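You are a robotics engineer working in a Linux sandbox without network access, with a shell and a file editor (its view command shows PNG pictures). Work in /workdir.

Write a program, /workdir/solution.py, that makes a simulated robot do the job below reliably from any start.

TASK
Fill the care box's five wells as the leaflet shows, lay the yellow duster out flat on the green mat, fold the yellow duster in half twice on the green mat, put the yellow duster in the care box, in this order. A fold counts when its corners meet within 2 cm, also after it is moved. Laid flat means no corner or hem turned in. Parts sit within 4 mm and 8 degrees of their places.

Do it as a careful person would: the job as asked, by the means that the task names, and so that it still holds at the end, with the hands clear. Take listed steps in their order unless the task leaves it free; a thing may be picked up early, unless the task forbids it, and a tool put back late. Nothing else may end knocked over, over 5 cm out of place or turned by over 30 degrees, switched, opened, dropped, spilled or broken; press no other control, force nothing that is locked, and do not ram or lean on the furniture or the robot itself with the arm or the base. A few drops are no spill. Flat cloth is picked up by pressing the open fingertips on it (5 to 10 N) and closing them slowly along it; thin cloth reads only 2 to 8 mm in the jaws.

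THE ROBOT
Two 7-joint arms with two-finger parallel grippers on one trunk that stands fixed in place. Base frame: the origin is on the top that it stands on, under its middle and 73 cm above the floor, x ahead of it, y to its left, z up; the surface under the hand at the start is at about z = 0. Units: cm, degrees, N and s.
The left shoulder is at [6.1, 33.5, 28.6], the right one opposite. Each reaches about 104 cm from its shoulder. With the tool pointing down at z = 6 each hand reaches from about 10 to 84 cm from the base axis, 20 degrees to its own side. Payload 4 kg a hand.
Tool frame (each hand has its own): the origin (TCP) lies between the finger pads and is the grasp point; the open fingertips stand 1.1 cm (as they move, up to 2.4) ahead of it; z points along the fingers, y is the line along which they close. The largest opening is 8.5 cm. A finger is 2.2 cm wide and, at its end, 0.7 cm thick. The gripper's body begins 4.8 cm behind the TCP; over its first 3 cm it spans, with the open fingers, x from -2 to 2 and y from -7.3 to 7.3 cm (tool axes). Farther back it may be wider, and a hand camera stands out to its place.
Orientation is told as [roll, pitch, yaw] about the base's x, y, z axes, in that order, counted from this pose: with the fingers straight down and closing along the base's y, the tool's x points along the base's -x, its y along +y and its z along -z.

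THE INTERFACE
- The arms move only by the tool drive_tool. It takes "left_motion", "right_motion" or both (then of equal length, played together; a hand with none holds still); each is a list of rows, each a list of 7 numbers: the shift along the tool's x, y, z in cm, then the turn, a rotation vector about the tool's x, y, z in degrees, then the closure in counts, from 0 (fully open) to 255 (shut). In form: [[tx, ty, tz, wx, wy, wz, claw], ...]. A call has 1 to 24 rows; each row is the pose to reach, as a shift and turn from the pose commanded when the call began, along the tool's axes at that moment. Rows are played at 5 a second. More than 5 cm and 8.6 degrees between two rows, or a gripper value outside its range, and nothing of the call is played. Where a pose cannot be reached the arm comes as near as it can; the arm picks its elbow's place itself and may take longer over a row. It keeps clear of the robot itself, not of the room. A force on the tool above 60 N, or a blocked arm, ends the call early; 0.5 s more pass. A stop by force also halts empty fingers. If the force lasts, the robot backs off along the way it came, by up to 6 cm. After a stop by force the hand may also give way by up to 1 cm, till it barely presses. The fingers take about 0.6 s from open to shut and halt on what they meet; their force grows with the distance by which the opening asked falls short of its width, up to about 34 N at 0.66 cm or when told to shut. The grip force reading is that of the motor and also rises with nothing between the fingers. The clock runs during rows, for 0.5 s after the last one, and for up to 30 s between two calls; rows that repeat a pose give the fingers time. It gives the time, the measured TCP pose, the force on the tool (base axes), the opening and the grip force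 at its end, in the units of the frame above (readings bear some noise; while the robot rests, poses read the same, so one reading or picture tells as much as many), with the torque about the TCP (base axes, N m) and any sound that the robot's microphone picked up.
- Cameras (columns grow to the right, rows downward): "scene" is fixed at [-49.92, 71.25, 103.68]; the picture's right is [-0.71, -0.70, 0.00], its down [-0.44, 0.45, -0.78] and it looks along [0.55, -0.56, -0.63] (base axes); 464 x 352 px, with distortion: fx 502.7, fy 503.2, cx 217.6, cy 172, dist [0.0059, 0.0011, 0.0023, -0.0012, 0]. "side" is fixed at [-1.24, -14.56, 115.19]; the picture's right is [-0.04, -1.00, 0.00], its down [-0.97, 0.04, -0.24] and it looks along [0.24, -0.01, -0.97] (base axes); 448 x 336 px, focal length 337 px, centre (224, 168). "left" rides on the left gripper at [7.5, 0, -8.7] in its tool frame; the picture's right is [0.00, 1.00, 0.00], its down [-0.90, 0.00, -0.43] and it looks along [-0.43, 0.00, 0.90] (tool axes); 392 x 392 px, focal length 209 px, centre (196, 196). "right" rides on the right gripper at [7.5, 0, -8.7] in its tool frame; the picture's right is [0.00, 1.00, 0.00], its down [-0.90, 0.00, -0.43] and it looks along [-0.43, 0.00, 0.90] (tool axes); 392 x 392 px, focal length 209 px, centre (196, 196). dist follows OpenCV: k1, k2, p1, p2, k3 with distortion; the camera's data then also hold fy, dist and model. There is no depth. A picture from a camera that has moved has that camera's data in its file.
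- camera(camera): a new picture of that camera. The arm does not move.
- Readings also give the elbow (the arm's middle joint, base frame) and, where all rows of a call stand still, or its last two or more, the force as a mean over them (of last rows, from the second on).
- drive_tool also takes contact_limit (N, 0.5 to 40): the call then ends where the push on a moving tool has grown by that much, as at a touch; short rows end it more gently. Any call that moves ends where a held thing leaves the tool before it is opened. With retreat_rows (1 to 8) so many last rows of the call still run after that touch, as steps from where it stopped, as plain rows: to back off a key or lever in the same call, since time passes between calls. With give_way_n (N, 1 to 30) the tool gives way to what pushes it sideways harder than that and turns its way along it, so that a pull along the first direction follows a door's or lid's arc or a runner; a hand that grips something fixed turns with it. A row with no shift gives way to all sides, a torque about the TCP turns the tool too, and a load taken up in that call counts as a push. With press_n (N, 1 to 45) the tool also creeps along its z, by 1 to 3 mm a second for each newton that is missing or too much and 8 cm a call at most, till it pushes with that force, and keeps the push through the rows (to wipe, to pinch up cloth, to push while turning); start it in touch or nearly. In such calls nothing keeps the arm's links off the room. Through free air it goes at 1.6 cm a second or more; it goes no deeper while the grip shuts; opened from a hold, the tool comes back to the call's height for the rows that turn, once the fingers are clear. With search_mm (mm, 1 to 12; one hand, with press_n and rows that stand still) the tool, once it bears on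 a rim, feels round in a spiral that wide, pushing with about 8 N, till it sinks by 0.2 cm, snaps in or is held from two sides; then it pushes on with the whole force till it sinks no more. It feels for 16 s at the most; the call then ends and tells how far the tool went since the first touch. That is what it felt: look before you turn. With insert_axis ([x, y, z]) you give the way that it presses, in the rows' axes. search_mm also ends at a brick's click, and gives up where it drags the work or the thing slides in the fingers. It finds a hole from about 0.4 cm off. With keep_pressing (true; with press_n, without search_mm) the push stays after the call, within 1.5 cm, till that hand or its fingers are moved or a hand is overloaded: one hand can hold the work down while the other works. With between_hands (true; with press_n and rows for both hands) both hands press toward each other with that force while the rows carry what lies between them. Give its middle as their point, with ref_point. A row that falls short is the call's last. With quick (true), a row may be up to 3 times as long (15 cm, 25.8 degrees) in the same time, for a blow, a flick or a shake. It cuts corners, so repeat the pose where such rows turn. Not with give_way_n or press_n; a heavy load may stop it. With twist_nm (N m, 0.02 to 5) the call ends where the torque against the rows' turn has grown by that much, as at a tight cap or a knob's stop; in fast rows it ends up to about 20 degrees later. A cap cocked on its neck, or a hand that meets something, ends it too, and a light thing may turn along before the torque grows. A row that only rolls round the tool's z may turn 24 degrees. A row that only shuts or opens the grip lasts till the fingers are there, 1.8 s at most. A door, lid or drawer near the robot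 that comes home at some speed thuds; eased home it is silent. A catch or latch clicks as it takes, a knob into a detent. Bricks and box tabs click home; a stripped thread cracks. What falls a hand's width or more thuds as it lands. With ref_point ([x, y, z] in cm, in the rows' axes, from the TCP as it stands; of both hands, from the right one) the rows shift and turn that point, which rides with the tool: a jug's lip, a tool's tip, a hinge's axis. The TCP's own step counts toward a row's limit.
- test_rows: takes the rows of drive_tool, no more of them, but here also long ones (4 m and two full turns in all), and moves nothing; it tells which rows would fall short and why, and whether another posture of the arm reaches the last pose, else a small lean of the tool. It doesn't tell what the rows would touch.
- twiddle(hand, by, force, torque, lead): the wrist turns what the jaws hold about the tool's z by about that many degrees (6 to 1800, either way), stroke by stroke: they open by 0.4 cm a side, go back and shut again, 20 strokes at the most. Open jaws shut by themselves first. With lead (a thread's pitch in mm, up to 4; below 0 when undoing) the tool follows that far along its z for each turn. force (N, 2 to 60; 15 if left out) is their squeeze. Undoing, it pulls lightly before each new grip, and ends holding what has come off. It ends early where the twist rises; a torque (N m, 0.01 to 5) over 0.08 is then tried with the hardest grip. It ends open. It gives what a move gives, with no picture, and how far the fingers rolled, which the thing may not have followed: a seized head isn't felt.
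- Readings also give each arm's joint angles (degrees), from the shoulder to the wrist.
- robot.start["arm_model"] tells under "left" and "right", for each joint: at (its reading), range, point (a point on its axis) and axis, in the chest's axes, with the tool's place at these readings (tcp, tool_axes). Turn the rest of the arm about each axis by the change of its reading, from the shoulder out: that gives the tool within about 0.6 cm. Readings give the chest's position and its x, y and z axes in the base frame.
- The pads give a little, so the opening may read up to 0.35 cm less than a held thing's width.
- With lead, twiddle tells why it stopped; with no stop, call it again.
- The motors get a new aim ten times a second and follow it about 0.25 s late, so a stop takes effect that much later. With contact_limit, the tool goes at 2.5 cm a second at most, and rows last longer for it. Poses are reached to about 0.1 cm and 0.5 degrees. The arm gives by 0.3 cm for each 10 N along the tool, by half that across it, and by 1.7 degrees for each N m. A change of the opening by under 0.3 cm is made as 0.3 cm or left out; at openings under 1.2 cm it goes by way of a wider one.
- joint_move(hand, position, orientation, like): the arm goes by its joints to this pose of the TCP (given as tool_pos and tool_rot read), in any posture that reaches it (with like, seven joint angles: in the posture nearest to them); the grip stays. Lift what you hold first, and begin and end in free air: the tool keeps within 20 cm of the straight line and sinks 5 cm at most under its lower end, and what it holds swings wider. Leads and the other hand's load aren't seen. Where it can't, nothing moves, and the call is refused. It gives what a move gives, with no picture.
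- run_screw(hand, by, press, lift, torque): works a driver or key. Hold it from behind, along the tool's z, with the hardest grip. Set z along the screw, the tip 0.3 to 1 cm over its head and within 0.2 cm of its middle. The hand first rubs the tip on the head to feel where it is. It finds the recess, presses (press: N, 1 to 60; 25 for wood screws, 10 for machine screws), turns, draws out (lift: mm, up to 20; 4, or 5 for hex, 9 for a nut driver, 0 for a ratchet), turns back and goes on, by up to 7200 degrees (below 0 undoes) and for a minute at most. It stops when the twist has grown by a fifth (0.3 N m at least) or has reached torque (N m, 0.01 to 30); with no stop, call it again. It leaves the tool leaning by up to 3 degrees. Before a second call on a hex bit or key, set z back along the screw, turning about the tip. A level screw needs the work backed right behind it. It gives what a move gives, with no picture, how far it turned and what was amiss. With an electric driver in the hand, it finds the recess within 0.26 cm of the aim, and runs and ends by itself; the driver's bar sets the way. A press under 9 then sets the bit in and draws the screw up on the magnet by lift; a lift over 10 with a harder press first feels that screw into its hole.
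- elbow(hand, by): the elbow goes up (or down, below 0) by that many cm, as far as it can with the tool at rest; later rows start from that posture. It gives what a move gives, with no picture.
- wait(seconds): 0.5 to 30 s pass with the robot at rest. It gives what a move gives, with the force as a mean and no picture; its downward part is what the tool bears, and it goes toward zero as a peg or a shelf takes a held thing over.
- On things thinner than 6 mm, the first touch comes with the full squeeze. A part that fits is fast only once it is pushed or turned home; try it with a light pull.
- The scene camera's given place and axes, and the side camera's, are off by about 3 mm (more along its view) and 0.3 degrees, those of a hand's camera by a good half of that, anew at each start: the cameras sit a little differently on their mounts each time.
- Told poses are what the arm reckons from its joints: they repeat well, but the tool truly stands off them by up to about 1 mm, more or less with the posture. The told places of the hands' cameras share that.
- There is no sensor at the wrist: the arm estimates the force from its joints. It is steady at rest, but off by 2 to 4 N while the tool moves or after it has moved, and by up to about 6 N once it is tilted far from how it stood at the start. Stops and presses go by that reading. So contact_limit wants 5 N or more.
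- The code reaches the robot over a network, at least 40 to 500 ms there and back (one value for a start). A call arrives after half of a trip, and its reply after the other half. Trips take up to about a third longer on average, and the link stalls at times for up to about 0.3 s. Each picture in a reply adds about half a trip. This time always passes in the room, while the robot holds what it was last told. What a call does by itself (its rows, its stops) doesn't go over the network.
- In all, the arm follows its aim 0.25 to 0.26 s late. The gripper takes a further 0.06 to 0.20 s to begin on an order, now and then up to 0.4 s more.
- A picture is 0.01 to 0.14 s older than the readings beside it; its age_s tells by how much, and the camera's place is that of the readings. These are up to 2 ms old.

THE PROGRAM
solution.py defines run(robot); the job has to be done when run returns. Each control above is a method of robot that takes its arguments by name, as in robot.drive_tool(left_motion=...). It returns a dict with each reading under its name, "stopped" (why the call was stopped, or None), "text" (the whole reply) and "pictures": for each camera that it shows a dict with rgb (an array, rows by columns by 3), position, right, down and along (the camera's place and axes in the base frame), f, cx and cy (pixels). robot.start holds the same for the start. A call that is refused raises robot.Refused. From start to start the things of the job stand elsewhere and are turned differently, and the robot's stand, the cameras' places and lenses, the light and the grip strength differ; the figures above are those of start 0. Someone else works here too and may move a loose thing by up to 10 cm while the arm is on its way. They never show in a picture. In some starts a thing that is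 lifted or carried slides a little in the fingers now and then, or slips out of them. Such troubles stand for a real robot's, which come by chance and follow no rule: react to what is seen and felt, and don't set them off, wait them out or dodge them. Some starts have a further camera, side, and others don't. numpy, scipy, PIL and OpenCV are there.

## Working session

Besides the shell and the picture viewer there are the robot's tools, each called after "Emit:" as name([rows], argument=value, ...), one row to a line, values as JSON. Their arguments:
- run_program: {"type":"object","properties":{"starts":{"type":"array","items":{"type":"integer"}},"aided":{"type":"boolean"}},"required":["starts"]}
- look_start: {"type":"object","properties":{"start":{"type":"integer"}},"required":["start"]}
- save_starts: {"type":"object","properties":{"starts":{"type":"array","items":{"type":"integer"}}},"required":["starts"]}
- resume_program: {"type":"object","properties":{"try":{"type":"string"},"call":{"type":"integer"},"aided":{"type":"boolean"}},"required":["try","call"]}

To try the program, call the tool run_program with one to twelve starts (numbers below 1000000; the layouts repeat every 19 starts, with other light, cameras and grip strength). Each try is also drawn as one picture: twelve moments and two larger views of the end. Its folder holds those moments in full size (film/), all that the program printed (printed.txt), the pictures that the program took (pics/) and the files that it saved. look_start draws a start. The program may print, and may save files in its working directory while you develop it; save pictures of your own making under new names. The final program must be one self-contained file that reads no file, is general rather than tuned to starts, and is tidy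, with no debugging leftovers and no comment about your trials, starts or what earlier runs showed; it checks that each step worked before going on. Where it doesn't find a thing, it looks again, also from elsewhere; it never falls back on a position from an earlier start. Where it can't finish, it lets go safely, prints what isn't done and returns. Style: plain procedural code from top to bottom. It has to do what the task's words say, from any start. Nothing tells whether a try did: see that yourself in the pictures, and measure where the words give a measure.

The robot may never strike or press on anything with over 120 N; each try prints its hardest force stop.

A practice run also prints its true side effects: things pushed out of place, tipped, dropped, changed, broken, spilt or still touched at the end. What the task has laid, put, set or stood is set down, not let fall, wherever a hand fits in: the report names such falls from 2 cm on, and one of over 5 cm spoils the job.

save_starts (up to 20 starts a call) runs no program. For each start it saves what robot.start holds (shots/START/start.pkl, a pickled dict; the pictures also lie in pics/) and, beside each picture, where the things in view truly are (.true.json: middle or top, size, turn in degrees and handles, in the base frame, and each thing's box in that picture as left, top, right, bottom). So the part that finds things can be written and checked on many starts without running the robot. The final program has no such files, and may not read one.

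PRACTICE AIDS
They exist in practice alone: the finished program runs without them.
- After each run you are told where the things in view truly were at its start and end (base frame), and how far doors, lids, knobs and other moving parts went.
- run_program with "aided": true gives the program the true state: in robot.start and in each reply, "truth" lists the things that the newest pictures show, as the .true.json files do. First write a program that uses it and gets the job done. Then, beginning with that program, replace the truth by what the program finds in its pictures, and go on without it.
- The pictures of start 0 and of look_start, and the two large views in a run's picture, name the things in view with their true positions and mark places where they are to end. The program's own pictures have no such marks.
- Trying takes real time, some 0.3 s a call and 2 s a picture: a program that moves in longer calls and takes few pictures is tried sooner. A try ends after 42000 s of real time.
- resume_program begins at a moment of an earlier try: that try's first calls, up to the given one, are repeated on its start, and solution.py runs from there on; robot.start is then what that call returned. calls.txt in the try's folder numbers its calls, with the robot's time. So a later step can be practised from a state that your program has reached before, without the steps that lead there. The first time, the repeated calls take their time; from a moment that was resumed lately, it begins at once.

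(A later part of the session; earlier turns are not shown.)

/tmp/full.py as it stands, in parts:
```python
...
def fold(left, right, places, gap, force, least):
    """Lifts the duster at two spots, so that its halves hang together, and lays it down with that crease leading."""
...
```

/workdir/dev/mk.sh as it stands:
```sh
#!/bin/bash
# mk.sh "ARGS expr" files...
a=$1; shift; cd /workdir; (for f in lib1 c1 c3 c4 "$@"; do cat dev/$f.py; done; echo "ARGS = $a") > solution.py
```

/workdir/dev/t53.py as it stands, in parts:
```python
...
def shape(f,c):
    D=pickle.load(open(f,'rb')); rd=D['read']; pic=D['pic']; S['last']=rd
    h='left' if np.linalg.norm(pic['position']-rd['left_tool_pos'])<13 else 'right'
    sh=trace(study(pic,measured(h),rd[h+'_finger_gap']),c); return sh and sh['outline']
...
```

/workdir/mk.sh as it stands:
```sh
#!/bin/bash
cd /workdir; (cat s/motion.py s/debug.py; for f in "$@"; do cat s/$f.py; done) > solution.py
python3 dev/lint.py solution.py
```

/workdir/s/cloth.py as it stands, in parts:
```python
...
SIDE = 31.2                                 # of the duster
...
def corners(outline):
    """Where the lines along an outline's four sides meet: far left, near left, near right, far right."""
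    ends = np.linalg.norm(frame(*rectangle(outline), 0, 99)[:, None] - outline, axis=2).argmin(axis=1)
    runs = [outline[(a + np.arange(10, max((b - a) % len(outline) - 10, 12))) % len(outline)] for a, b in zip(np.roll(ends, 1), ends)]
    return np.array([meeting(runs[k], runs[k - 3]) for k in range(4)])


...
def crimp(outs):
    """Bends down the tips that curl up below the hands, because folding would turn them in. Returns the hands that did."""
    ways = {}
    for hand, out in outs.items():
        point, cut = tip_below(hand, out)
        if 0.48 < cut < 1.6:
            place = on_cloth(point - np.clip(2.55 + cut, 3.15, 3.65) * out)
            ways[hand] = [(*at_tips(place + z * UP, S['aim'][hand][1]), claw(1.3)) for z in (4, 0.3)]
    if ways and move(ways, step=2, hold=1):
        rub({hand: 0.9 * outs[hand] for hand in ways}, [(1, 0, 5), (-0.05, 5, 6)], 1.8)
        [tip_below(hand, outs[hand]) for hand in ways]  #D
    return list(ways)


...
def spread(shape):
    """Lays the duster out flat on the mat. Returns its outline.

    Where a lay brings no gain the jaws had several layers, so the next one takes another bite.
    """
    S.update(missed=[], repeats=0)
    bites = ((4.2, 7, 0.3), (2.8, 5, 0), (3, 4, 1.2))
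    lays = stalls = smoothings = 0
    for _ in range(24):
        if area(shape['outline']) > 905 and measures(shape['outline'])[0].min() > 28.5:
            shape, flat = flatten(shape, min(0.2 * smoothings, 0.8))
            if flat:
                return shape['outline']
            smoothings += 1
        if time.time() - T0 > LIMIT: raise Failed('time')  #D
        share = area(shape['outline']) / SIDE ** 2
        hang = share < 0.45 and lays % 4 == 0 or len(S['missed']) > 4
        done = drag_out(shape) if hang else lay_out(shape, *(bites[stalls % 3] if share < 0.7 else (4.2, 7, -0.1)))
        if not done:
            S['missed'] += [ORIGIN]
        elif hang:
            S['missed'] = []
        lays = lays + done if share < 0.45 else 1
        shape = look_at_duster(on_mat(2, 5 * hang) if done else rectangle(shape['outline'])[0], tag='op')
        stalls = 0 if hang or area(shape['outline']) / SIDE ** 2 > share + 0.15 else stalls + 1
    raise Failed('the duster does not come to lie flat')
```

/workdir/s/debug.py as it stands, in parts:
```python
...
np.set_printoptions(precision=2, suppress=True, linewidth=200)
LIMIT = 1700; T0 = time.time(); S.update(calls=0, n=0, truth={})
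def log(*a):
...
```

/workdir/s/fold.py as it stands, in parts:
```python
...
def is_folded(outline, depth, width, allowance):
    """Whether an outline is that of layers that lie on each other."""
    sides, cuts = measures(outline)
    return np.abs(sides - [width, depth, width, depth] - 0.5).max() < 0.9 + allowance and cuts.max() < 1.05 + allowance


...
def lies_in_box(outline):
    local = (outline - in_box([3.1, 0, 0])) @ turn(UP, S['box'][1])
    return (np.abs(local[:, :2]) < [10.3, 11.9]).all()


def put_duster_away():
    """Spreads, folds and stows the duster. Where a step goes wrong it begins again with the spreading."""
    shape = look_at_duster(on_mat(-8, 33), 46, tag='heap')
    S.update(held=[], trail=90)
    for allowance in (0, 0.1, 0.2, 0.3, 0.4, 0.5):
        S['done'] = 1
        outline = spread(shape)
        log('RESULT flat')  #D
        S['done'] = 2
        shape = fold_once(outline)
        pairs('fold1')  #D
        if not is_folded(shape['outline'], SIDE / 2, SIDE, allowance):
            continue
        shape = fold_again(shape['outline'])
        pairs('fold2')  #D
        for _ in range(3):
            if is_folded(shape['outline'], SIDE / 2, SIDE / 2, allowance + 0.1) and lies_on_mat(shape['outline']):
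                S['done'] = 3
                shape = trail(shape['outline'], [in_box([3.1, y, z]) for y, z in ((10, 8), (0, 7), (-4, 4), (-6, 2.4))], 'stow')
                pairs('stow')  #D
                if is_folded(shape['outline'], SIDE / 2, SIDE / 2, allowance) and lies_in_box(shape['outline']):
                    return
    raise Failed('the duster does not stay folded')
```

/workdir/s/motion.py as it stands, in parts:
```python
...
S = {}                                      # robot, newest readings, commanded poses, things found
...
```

```bash
cd /workdir; python3 - <<'E'
c=open('s/cloth.py').read()
c=c.replace("if 0.48 < cut < 1.6:","if 0.52 < cut < 1.6:").replace("min(0.2 * smoothings, 0.8)","min(0.15 * smoothings, 0.8)")
open('s/cloth.py','w').write(c)
f=open('s/fold.py').read()
f=f.replace("allowance + 0.1) and lies_on_mat","allowance + 0.2) and lies_on_mat")
f=f.replace("""                if is_folded(shape['outline'], SIDE / 2, SIDE / 2, allowance) and lies_in_box(shape['outline']):
                    return
""","""                if is_folded(shape['outline'], SIDE / 2, SIDE / 2, allowance + 0.35) and lies_in_box(shape['outline']):
                    return
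        S['held'] = list(corners(shape['outline'])[[0, 2, 3]])
""")
open('s/fold.py','w').write(f)
E
sed -i 's/^LIMIT = 1700/LIMIT = 2500/' s/debug.py; ./mk.sh vision places models parts cloth fold main x3; mkdir -p bak/s_066; cp s/*.py bak/s_066/
```

```text
(no output)
```

Emit:
run_program(starts=[106,107,108,112,114,115,117,118,119,120,121,122], aided=true)

```text
start 106: the program ran to its end; ended at 270 s after 126 calls; force stops 0; side effects: none; picture: runs/066_start106/film.png
truly, at the start (base frame, cm): oak oil bottle middle [16.0, -5.2, 5.3], turned 88.0 degrees; beeswax jar middle [9.0, -7.3, 2.4], turned 81.0 degrees; green touch-up pot middle [15.5, -23.0, 2.8], turned 50.0 degrees; blue touch-up pot middle [4.1, 10.0, 2.8], turned -114.0 degrees; cork block middle [7.8, -17.2, 3.5], turned 1.0 degrees; yellow duster middle [21.0, 59.3, 1.7], its own corners [[29.1, 60.4, 0.1], [20.0, 58.9, 0.1], [8.1, 60.8, 0.1], [24.5, 69.8, 0.1]], 31% lying open; green mat top [34.5, 28.5, 0.2], turned -90.0 degrees; care box top [39.1, -8.5, 0.8], turned -90.0 degrees; care box middle [36.0, -8.5, 1.8], turned -90.0 degrees; care leaflet middle [60.4, -14.0, 13.3], turned -90.0 degrees
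truly, at the end (base frame, cm): oak oil bottle middle [16.0, -5.2, 5.3], turned 88.0 degrees; beeswax jar middle [9.0, -7.3, 2.4], turned 81.0 degrees; green touch-up pot middle [15.5, -23.0, 2.8], turned 50.0 degrees; blue touch-up pot middle [4.1, 10.0, 2.8], turned -114.0 degrees; cork block middle [7.8, -17.2, 3.5], turned 1.0 degrees; yellow duster middle [26.5, 30.8, 0.9], its own corners [[18.1, 44.7, 0.6], [17.6, 43.5, 0.3], [34.9, 31.9, 0.3], [19.2, 13.4, 0.3]], 51% lying open; green mat top [34.5, 28.5, 0.2], turned -90.0 degrees; care box top [39.1, -8.5, 0.8], turned -90.0 degrees; care box middle [36.0, -8.5, 1.8], turned -90.0 degrees; care leaflet middle [60.4, -14.0, 13.3], turned -90.0 degrees
Not done: lay the duster out flat, fold it twice, put it in the box (time).

start 107: the program ran to its end; ended at 354 s after 154 calls; force stops 0; side effects: none; picture: runs/066_start107/film.png
truly, at the start (base frame, cm): oak oil bottle middle [14.4, -23.6, 5.3], turned 76.0 degrees; beeswax jar middle [20.8, -3.0, 2.4], turned 146.0 degrees; green touch-up pot middle [7.4, 13.9, 2.8], turned -128.0 degrees; blue touch-up pot middle [7.0, -7.4, 2.8], turned -159.0 degrees; cork block middle [14.4, -11.4, 3.5], turned -142.0 degrees; yellow duster middle [37.2, 61.8, 1.8], its own corners [[45.1, 65.4, 0.1], [36.6, 61.1, 0.1], [23.2, 60.0, 0.1], [39.8, 70.2, 0.1]], 29% lying open; green mat top [39.5, 33.5, 0.2], turned -90.0 degrees; care box top [44.1, -3.5, 0.8], turned -90.0 degrees; care box middle [41.0, -3.5, 1.8], turned -90.0 degrees; care leaflet middle [65.4, -9.0, 13.3], turned -90.0 degrees
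truly, at the end (base frame, cm): oak oil bottle middle [14.4, -23.6, 5.3], turned 76.0 degrees; beeswax jar middle [20.8, -3.0, 2.4], turned 146.0 degrees; green touch-up pot middle [7.4, 13.9, 2.8], turned -128.0 degrees; blue touch-up pot middle [7.0, -7.4, 2.8], turned -159.0 degrees; cork block middle [14.4, -11.4, 3.5], turned -142.0 degrees; yellow duster middle [42.2, 29.9, 0.8], its own corners [[33.4, 35.9, 0.5], [34.0, 35.8, 0.4], [33.1, 34.3, 0.5], [33.4, 35.2, 1.0]], 26% lying open; green mat top [39.5, 33.5, 0.2], turned -90.0 degrees; care box top [44.1, -3.5, 0.8], turned -90.0 degrees; care box middle [41.0, -3.5, 1.8], turned -90.0 degrees
Not done: lay the duster out flat, fold it twice, put it in the box (time).

start 108: the program ran to its end; ended at 282 s after 160 calls; force stops 0; side effects: none; picture: runs/066_start108/film.png
truly, at the start (base frame, cm): oak oil bottle middle [35.3, -44.0, 5.3], turned -168.0 degrees; beeswax jar middle [4.9, -15.7, 2.4], turned -130.0 degrees; green touch-up pot middle [17.3, -11.8, 2.8], turned 87.0 degrees; blue touch-up pot middle [0.1, -23.7, 2.8], turned 130.0 degrees; cork block middle [17.7, -23.7, 3.5], turned 18.0 degrees; yellow duster middle [29.3, 51.0, 1.7], its own corners [[36.3, 57.5, 0.1], [29.7, 48.1, 0.1], [17.6, 46.9, 0.1], [28.9, 61.1, 0.1]], 31% lying open; green mat top [34.5, 18.5, 0.2], turned -90.0 degrees; care box top [39.1, -18.5, 0.8], turned -90.0 degrees; care leaflet middle [60.4, -24.0, 13.3], turned -90.0 degrees; care box middle [36.0, -18.5, 1.8], turned -90.0 degrees
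truly, at the end (base frame, cm): oak oil bottle middle [35.3, -44.0, 5.3], turned -168.0 degrees; beeswax jar middle [4.9, -15.7, 2.4], turned -130.0 degrees; green touch-up pot middle [17.3, -11.8, 2.8], turned 87.0 degrees; blue touch-up pot middle [0.1, -23.7, 2.8], turned 130.0 degrees; cork block middle [17.7, -23.7, 3.5], turned 18.0 degrees; yellow duster middle [37.5, 14.1, 0.7], its own corners [[29.9, 22.2, 0.4], [30.1, 20.9, 0.5], [29.6, 18.5, 1.5], [29.7, 18.8, 1.6]], 27% lying open; green mat top [34.5, 18.5, 0.2], turned -90.0 degrees; care box top [39.1, -18.5, 0.8], turned -90.0 degrees; care box middle [36.0, -18.5, 1.8], turned -90.0 degrees; care leaflet middle [60.4, -24.0, 13.3], turned -90.0 degrees
Not done: lay the duster out flat, fold it twice, put it in the box (time).

start 112: the program ran to its end; ended at 378 s after 165 calls; force stops 0; side effects: none; picture: runs/066_start112/film.png
truly, at the start (base frame, cm): oak oil bottle middle [7.0, -8.1, 5.3], turned 6.0 degrees; beeswax jar middle [22.0, -36.8, 2.4], turned -178.0 degrees; green touch-up pot middle [0.6, -24.5, 2.8], turned -6.0 degrees; blue touch-up pot middle [11.0, 6.1, 2.8], turned 116.0 degrees; cork block middle [18.5, -16.0, 3.5], turned -6.0 degrees; yellow duster middle [31.4, 52.7, 1.6], its own corners [[38.8, 55.0, 0.1], [31.0, 49.8, 0.1], [16.7, 51.7, 0.1], [34.4, 62.8, -0.2]], 31% lying open; green mat top [39.5, 18.5, 0.2], turned -90.0 degrees; care box top [44.1, -18.5, 0.8], turned -90.0 degrees; care box middle [41.0, -18.5, 1.8], turned -90.0 degrees; care leaflet middle [65.4, -24.0, 13.3], turned -90.0 degrees
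truly, at the end (base frame, cm): oak oil bottle middle [7.0, -8.1, 5.3], turned 6.0 degrees; beeswax jar middle [22.0, -36.8, 2.4], turned -178.0 degrees; green touch-up pot middle [0.6, -24.5, 2.8], turned -6.0 degrees; blue touch-up pot middle [11.0, 6.1, 2.8], turned 116.0 degrees; cork block middle [18.5, -16.0, 3.5], turned -6.0 degrees; yellow duster middle [44.0, 15.8, 0.5], its own corners [[37.2, 0.6, 0.6], [36.5, 31.3, 0.9], [37.0, 31.7, 0.7], [39.2, 1.7, 1.4]], 51% lying open; green mat top [39.5, 18.5, 0.2], turned -90.0 degrees; care box top [44.1, -18.5, 0.8], turned -90.0 degrees; care box middle [41.0, -18.5, 1.8], turned -90.0 degrees; care leaflet middle [65.4, -24.0, 13.3], turned -90.0 degrees
Not done: lay the duster out flat, fold it twice, put it in the box (time).

start 114: the program ran to its end; ended at 308 s after 142 calls; force stops 0; side effects: none; picture: runs/066_start114/film.png
truly, at the start (base frame, cm): oak oil bottle middle [14.6, -15.5, 5.3], turned 42.0 degrees; beeswax jar middle [5.4, -23.9, 2.4], turned 27.0 degrees; green touch-up pot middle [17.6, -32.7, 2.8], turned -34.0 degrees; blue touch-up pot middle [14.8, -26.2, 2.8], turned -96.0 degrees; cork block middle [22.6, -16.7, 3.5], turned 106.0 degrees; yellow duster middle [39.3, 41.0, 1.8], its own corners [[46.7, 43.2, 0.1], [38.9, 39.1, 1.3], [25.6, 41.4, 0.1], [42.0, 50.7, 0.1]], 30% lying open; green mat top [39.5, 8.5, 0.2], turned -90.0 degrees; care box top [44.1, -28.5, 0.8], turned -90.0 degrees; care leaflet middle [65.4, -34.0, 13.3], turned -90.0 degrees; care box middle [41.0, -28.5, 1.8], turned -90.0 degrees
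truly, at the end (base frame, cm): oak oil bottle middle [14.6, -15.5, 5.3], turned 42.0 degrees; beeswax jar middle [5.4, -23.9, 2.4], turned 27.0 degrees; green touch-up pot middle [17.6, -32.7, 2.8], turned -34.0 degrees; blue touch-up pot middle [14.8, -26.2, 2.8], turned -96.0 degrees; cork block middle [22.6, -16.7, 3.5], turned 106.0 degrees; yellow duster middle [44.2, 4.7, 0.9], its own corners [[35.1, 11.5, 0.3], [37.1, 9.6, 0.4], [37.0, 11.0, 0.7], [41.4, 14.6, 1.5]], 28% lying open; green mat top [39.5, 8.5, 0.2], turned -90.0 degrees; care box top [44.1, -28.5, 0.8], turned -90.0 degrees; care box middle [41.0, -28.5, 1.8], turned -90.0 degrees
Not done: lay the duster out flat, fold it twice, put it in the box (time).

start 115: the program ran to its end; ended at 347 s after 174 calls; force stops 0; side effects: none; picture: runs/066_start115/film.png
truly, at the start (base frame, cm): oak oil bottle middle [6.6, -23.9, 5.3], turned -45.0 degrees; beeswax jar middle [13.6, -23.2, 2.4], turned -16.0 degrees; green touch-up pot middle [10.3, -12.3, 2.8], turned -127.0 degrees; blue touch-up pot middle [21.1, -28.5, 2.8], turned -79.0 degrees; cork block middle [22.1, -17.3, 3.5], turned -139.0 degrees; yellow duster middle [32.6, 42.0, 1.8], its own corners [[41.5, 45.8, 0.1], [32.3, 38.9, 0.1], [19.2, 40.4, 0.1], [35.4, 51.7, 0.1]], 33% lying open; green mat top [39.5, 13.5, 0.2], turned -90.0 degrees; care box top [44.1, -23.5, 0.8], turned -90.0 degrees; care box middle [41.0, -23.5, 1.8], turned -90.0 degrees; care leaflet middle [65.4, -29.0, 13.3], turned -90.0 degrees
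truly, at the end (base frame, cm): oak oil bottle middle [6.6, -23.9, 5.3], turned -45.0 degrees; beeswax jar middle [13.6, -23.2, 2.4], turned -16.0 degrees; green touch-up pot middle [10.3, -12.3, 2.8], turned -127.0 degrees; blue touch-up pot middle [21.1, -28.5, 2.8], turned -79.0 degrees; cork block middle [22.1, -17.3, 3.5], turned -139.0 degrees; yellow duster middle [44.1, -22.9, 1.2], its own corners [[36.4, -16.0, 1.0], [36.7, -15.4, 2.1], [36.3, -15.1, 1.4], [36.9, -15.1, 1.0]], 26% lying open; green mat top [39.5, 13.5, 0.2], turned -90.0 degrees; care box top [44.1, -23.5, 0.8], turned -90.0 degrees; care box middle [41.0, -23.5, 1.8], turned -90.0 degrees; care leaflet middle [65.4, -29.0, 13.3], turned -90.0 degrees

start 117: the program ran to its end; ended at 304 s after 143 calls; force stops 0; side effects: none; picture: runs/066_start117/film.png
truly, at the start (base frame, cm): oak oil bottle middle [14.6, -27.8, 5.3], turned -8.0 degrees; beeswax jar middle [27.3, -42.5, 2.4], turned 67.0 degrees; green touch-up pot middle [13.8, 6.9, 2.8], turned -33.0 degrees; blue touch-up pot middle [17.2, -8.5, 2.8], turned 113.0 degrees; cork block middle [16.9, -20.5, 3.5], turned -62.0 degrees; yellow duster middle [32.2, 60.8, 1.7], its own corners [[40.7, 66.2, 0.1], [33.2, 57.6, 0.2], [18.7, 56.3, 0.1], [33.5, 67.2, -4.9]], 30% lying open; green mat top [39.5, 23.5, 0.2], turned -90.0 degrees; care box top [44.1, -13.5, 0.8], turned -90.0 degrees; care leaflet middle [65.4, -19.0, 13.3], turned -90.0 degrees; care box middle [41.0, -13.5, 1.8], turned -90.0 degrees
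truly, at the end (base frame, cm): oak oil bottle middle [14.6, -27.8, 5.3], turned -8.0 degrees; beeswax jar middle [27.3, -42.5, 2.4], turned 67.0 degrees; green touch-up pot middle [13.8, 6.9, 2.8], turned -33.0 degrees; blue touch-up pot middle [17.2, -8.5, 2.8], turned 113.0 degrees; cork block middle [16.9, -20.5, 3.5], turned -62.0 degrees; yellow duster middle [47.7, 22.5, 0.6], its own corners [[42.7, 39.0, 0.3], [39.4, 36.0, 0.6], [43.8, 5.6, 0.3], [42.6, 8.1, 0.7]], 47% lying open; green mat top [39.5, 23.5, 0.2], turned -90.0 degrees; care box top [44.1, -13.5, 0.8], turned -90.0 degrees; care box middle [41.0, -13.5, 1.8], turned -90.0 degrees; care leaflet middle [65.4, -19.0, 13.3], turned -90.0 degrees
Not done: lay the duster out flat, fold it twice, put it in the box (time).

start 118: the program ran to its end; ended at 234 s after 93 calls; force stops 0; side effects: none; picture: runs/066_start118/film.png
truly, at the start (base frame, cm): oak oil bottle middle [8.3, -6.4, 5.3], turned -131.0 degrees; beeswax jar middle [24.4, -23.1, 2.4], turned 80.0 degrees; green touch-up pot middle [20.0, 1.1, 2.8], turned -134.0 degrees; blue touch-up pot middle [14.3, -14.5, 2.8], turned -64.0 degrees; cork block middle [8.1, 13.3, 3.5], turned -71.0 degrees; yellow duster middle [31.8, 61.7, 1.8], its own corners [[38.9, 64.1, 0.1], [30.8, 62.0, 0.1], [19.2, 60.1, 0.1], [34.8, 71.3, 0.1]], 30% lying open; green mat top [39.5, 33.5, 0.2], turned -90.0 degrees; care box top [44.1, -3.5, 0.8], turned -90.0 degrees; care box middle [41.0, -3.5, 1.8], turned -90.0 degrees; care leaflet middle [65.4, -9.0, 13.3], turned -90.0 degrees
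truly, at the end (base frame, cm): oak oil bottle middle [8.3, -6.4, 5.3], turned -131.0 degrees; beeswax jar middle [24.4, -23.1, 2.4], turned 80.0 degrees; green touch-up pot middle [20.0, 1.1, 2.8], turned -134.0 degrees; blue touch-up pot middle [14.3, -14.5, 2.8], turned -64.0 degrees; cork block middle [8.1, 13.3, 3.5], turned -71.0 degrees; yellow duster middle [44.6, 33.4, 0.4], its own corners [[29.7, 49.3, 0.3], [34.0, 21.2, 0.3], [52.0, 17.4, 0.6], [52.8, 48.1, 0.5]], 81% lying open; green mat top [39.5, 33.5, 0.2], turned -90.0 degrees; care box top [44.1, -3.5, 0.8], turned -90.0 degrees; care box middle [41.0, -3.5, 1.8], turned -90.0 degrees; care leaflet middle [65.4, -9.0, 13.3], turned -90.0 degrees
Not done: lay the duster out flat, fold it twice, put it in the box (time).

start 119: the program ran to its end; ended at 400 s after 202 calls; force stops 0; side effects: none; picture: runs/066_start119/film.png
truly, at the start (base frame, cm): oak oil bottle middle [23.9, -24.1, 5.3], turned 55.0 degrees; beeswax jar middle [20.0, 6.2, 2.4], turned -49.0 degrees; green touch-up pot middle [22.3, -9.0, 2.8], turned 164.0 degrees; blue touch-up pot middle [11.6, -13.8, 2.8], turned 58.0 degrees; cork block middle [15.7, -24.3, 3.5], turned -144.0 degrees; yellow duster middle [37.6, 67.8, 1.8], its own corners [[46.4, 68.7, 0.1], [36.5, 67.8, 0.3], [23.8, 70.0, 0.1], [43.3, 73.4, 0.1]], 29% lying open; green mat top [39.5, 33.5, 0.2], turned -90.0 degrees; care box top [44.1, -3.5, 0.8], turned -90.0 degrees; care box middle [41.0, -3.5, 1.8], turned -90.0 degrees; care leaflet middle [65.4, -9.0, 13.3], turned -90.0 degrees
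truly, at the end (base frame, cm): oak oil bottle middle [23.9, -24.1, 5.3], turned 55.0 degrees; beeswax jar middle [20.0, 6.2, 2.4], turned -49.0 degrees; green touch-up pot middle [22.3, -9.0, 2.8], turned 164.0 degrees; blue touch-up pot middle [11.6, -13.8, 2.8], turned 58.0 degrees; cork block middle [15.7, -24.3, 3.5], turned -144.0 degrees; yellow duster middle [41.6, 28.1, 0.9], its own corners [[32.8, 31.7, 0.5], [33.5, 32.6, 0.6], [34.0, 34.1, 0.5], [38.8, 33.3, 2.2]], 26% lying open; green mat top [39.5, 33.5, 0.2], turned -90.0 degrees; care box top [44.1, -3.5, 0.8], turned -90.0 degrees; care box middle [41.0, -3.5, 1.8], turned -90.0 degrees
Not done: lay the duster out flat, fold it twice, put it in the box (time).

start 120: the program ran to its end; ended at 404 s after 160 calls; force stops 0; side effects: none; picture: runs/066_start120/film.png
truly, at the start (base frame, cm): oak oil bottle middle [22.8, -27.4, 5.3], turned -136.0 degrees; beeswax jar middle [5.6, -11.6, 2.4], turned 79.0 degrees; green touch-up pot middle [1.1, -20.2, 2.8], turned 138.0 degrees; blue touch-up pot middle [39.3, -42.7, 2.8], turned 47.0 degrees; cork block middle [9.5, 2.5, 3.5], turned -35.0 degrees; yellow duster middle [27.6, 51.5, 1.4], its own corners [[35.0, 56.0, 0.1], [27.0, 50.6, 0.4], [15.2, 47.2, 0.1], [29.0, 56.9, -5.9]], 30% lying open; green mat top [39.5, 13.5, 0.2], turned -90.0 degrees; care box top [44.1, -23.5, 0.8], turned -90.0 degrees; care box middle [41.0, -23.5, 1.8], turned -90.0 degrees; care leaflet middle [65.4, -29.0, 13.3], turned -90.0 degrees
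truly, at the end (base frame, cm): oak oil bottle middle [22.8, -27.4, 5.3], turned -136.0 degrees; beeswax jar middle [5.6, -11.6, 2.4], turned 79.0 degrees; green touch-up pot middle [1.1, -20.2, 2.8], turned 138.0 degrees; blue touch-up pot middle [39.3, -42.7, 2.8], turned 47.0 degrees; cork block middle [9.5, 2.5, 3.5], turned -35.0 degrees; yellow duster middle [42.5, 8.4, 1.1], its own corners [[33.4, 14.3, 0.8], [39.5, 12.4, 0.5], [36.9, 16.9, 0.3], [38.0, 13.6, 0.5]], 26% lying open; green mat top [39.5, 13.5, 0.2], turned -90.0 degrees; care box top [44.1, -23.5, 0.8], turned -90.0 degrees; care box middle [41.0, -23.5, 1.8], turned -90.0 degrees
Not done: lay the duster out flat, fold it twice, put it in the box (time).

start 121: the program ran to its end; ended at 390 s after 170 calls; force stops 0; side effects: none; picture: runs/066_start121/film.png
truly, at the start (base frame, cm): oak oil bottle middle [13.2, -15.5, 5.3], turned -144.0 degrees; beeswax jar middle [20.5, -39.7, 2.4], turned -94.0 degrees; green touch-up pot middle [22.1, -25.8, 2.8], turned -173.0 degrees; blue touch-up pot middle [19.7, -11.7, 2.8], turned 8.0 degrees; cork block middle [36.1, -39.4, 3.5], turned -93.0 degrees; yellow duster middle [33.1, 50.7, 1.7], its own corners [[40.7, 51.5, 0.1], [32.2, 49.3, 1.0], [19.3, 51.5, 0.1], [38.0, 54.9, 1.2]], 27% lying open; green mat top [39.5, 13.5, 0.2], turned -90.0 degrees; care box top [44.1, -23.5, 0.8], turned -90.0 degrees; care leaflet middle [65.4, -29.0, 13.3], turned -90.0 degrees; care box middle [41.0, -23.5, 1.8], turned -90.0 degrees
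truly, at the end (base frame, cm): oak oil bottle middle [13.2, -15.5, 5.3], turned -144.0 degrees; beeswax jar middle [20.5, -39.7, 2.4], turned -94.0 degrees; green touch-up pot middle [22.1, -25.8, 2.8], turned -173.0 degrees; blue touch-up pot middle [19.7, -11.7, 2.8], turned 8.0 degrees; cork block middle [36.1, -39.4, 3.5], turned -93.0 degrees; yellow duster middle [41.3, 7.7, 0.9], its own corners [[34.8, 13.8, 0.5], [32.4, 11.9, 0.8], [31.9, 12.9, 0.4], [35.4, 14.3, 0.9]], 25% lying open; green mat top [39.5, 13.5, 0.2], turned -90.0 degrees; care box top [44.1, -23.5, 0.8], turned -90.0 degrees; care box middle [41.0, -23.5, 1.8], turned -90.0 degrees
Not done: lay the duster out flat, fold it twice, put it in the box (time).

start 122: the program ran to its end; ended at 335 s after 173 calls; force stops 0; side effects: none; picture: runs/066_start122/film.png
truly, at the start (base frame, cm): oak oil bottle middle [6.7, -11.4, 5.3], turned -142.0 degrees; beeswax jar middle [21.1, -8.2, 2.4], turned 174.0 degrees; green touch-up pot middle [37.5, -34.0, 2.8], turned 168.0 degrees; blue touch-up pot middle [7.4, -18.3, 2.8], turned 38.0 degrees; cork block middle [9.6, 3.9, 3.5], turned -55.0 degrees; yellow duster middle [31.6, 59.4, 1.8], its own corners [[38.8, 63.4, 0.1], [32.6, 56.1, 0.1], [20.1, 58.3, 0.1], [35.5, 66.8, -3.7]], 30% lying open; green mat top [39.5, 23.5, 0.2], turned -90.0 degrees; care box top [44.1, -13.5, 0.8], turned -90.0 degrees; care box middle [41.0, -13.5, 1.8], turned -90.0 degrees; care leaflet middle [65.4, -19.0, 13.3], turned -90.0 degrees
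truly, at the end (base frame, cm): oak oil bottle middle [6.7, -11.4, 5.3], turned -142.0 degrees; beeswax jar middle [21.1, -8.2, 2.4], turned 174.0 degrees; green touch-up pot middle [37.5, -34.0, 2.8], turned 168.0 degrees; blue touch-up pot middle [7.4, -18.3, 2.8], turned 38.0 degrees; cork block middle [9.6, 3.9, 3.5], turned -55.0 degrees; yellow duster middle [44.0, 20.7, 0.5], its own corners [[36.3, 36.5, 0.4], [36.6, 36.3, 0.3], [37.6, 4.7, 0.3], [36.5, 5.4, 0.5]], 52% lying open; green mat top [39.5, 23.5, 0.2], turned -90.0 degrees; care box top [44.1, -13.5, 0.8], turned -90.0 degrees; care box middle [41.0, -13.5, 1.8], turned -90.0 degrees; care leaflet middle [65.4, -19.0, 13.3], turned -90.0 degrees
Not done: lay the duster out flat, fold it twice, put it in the box (time).
```

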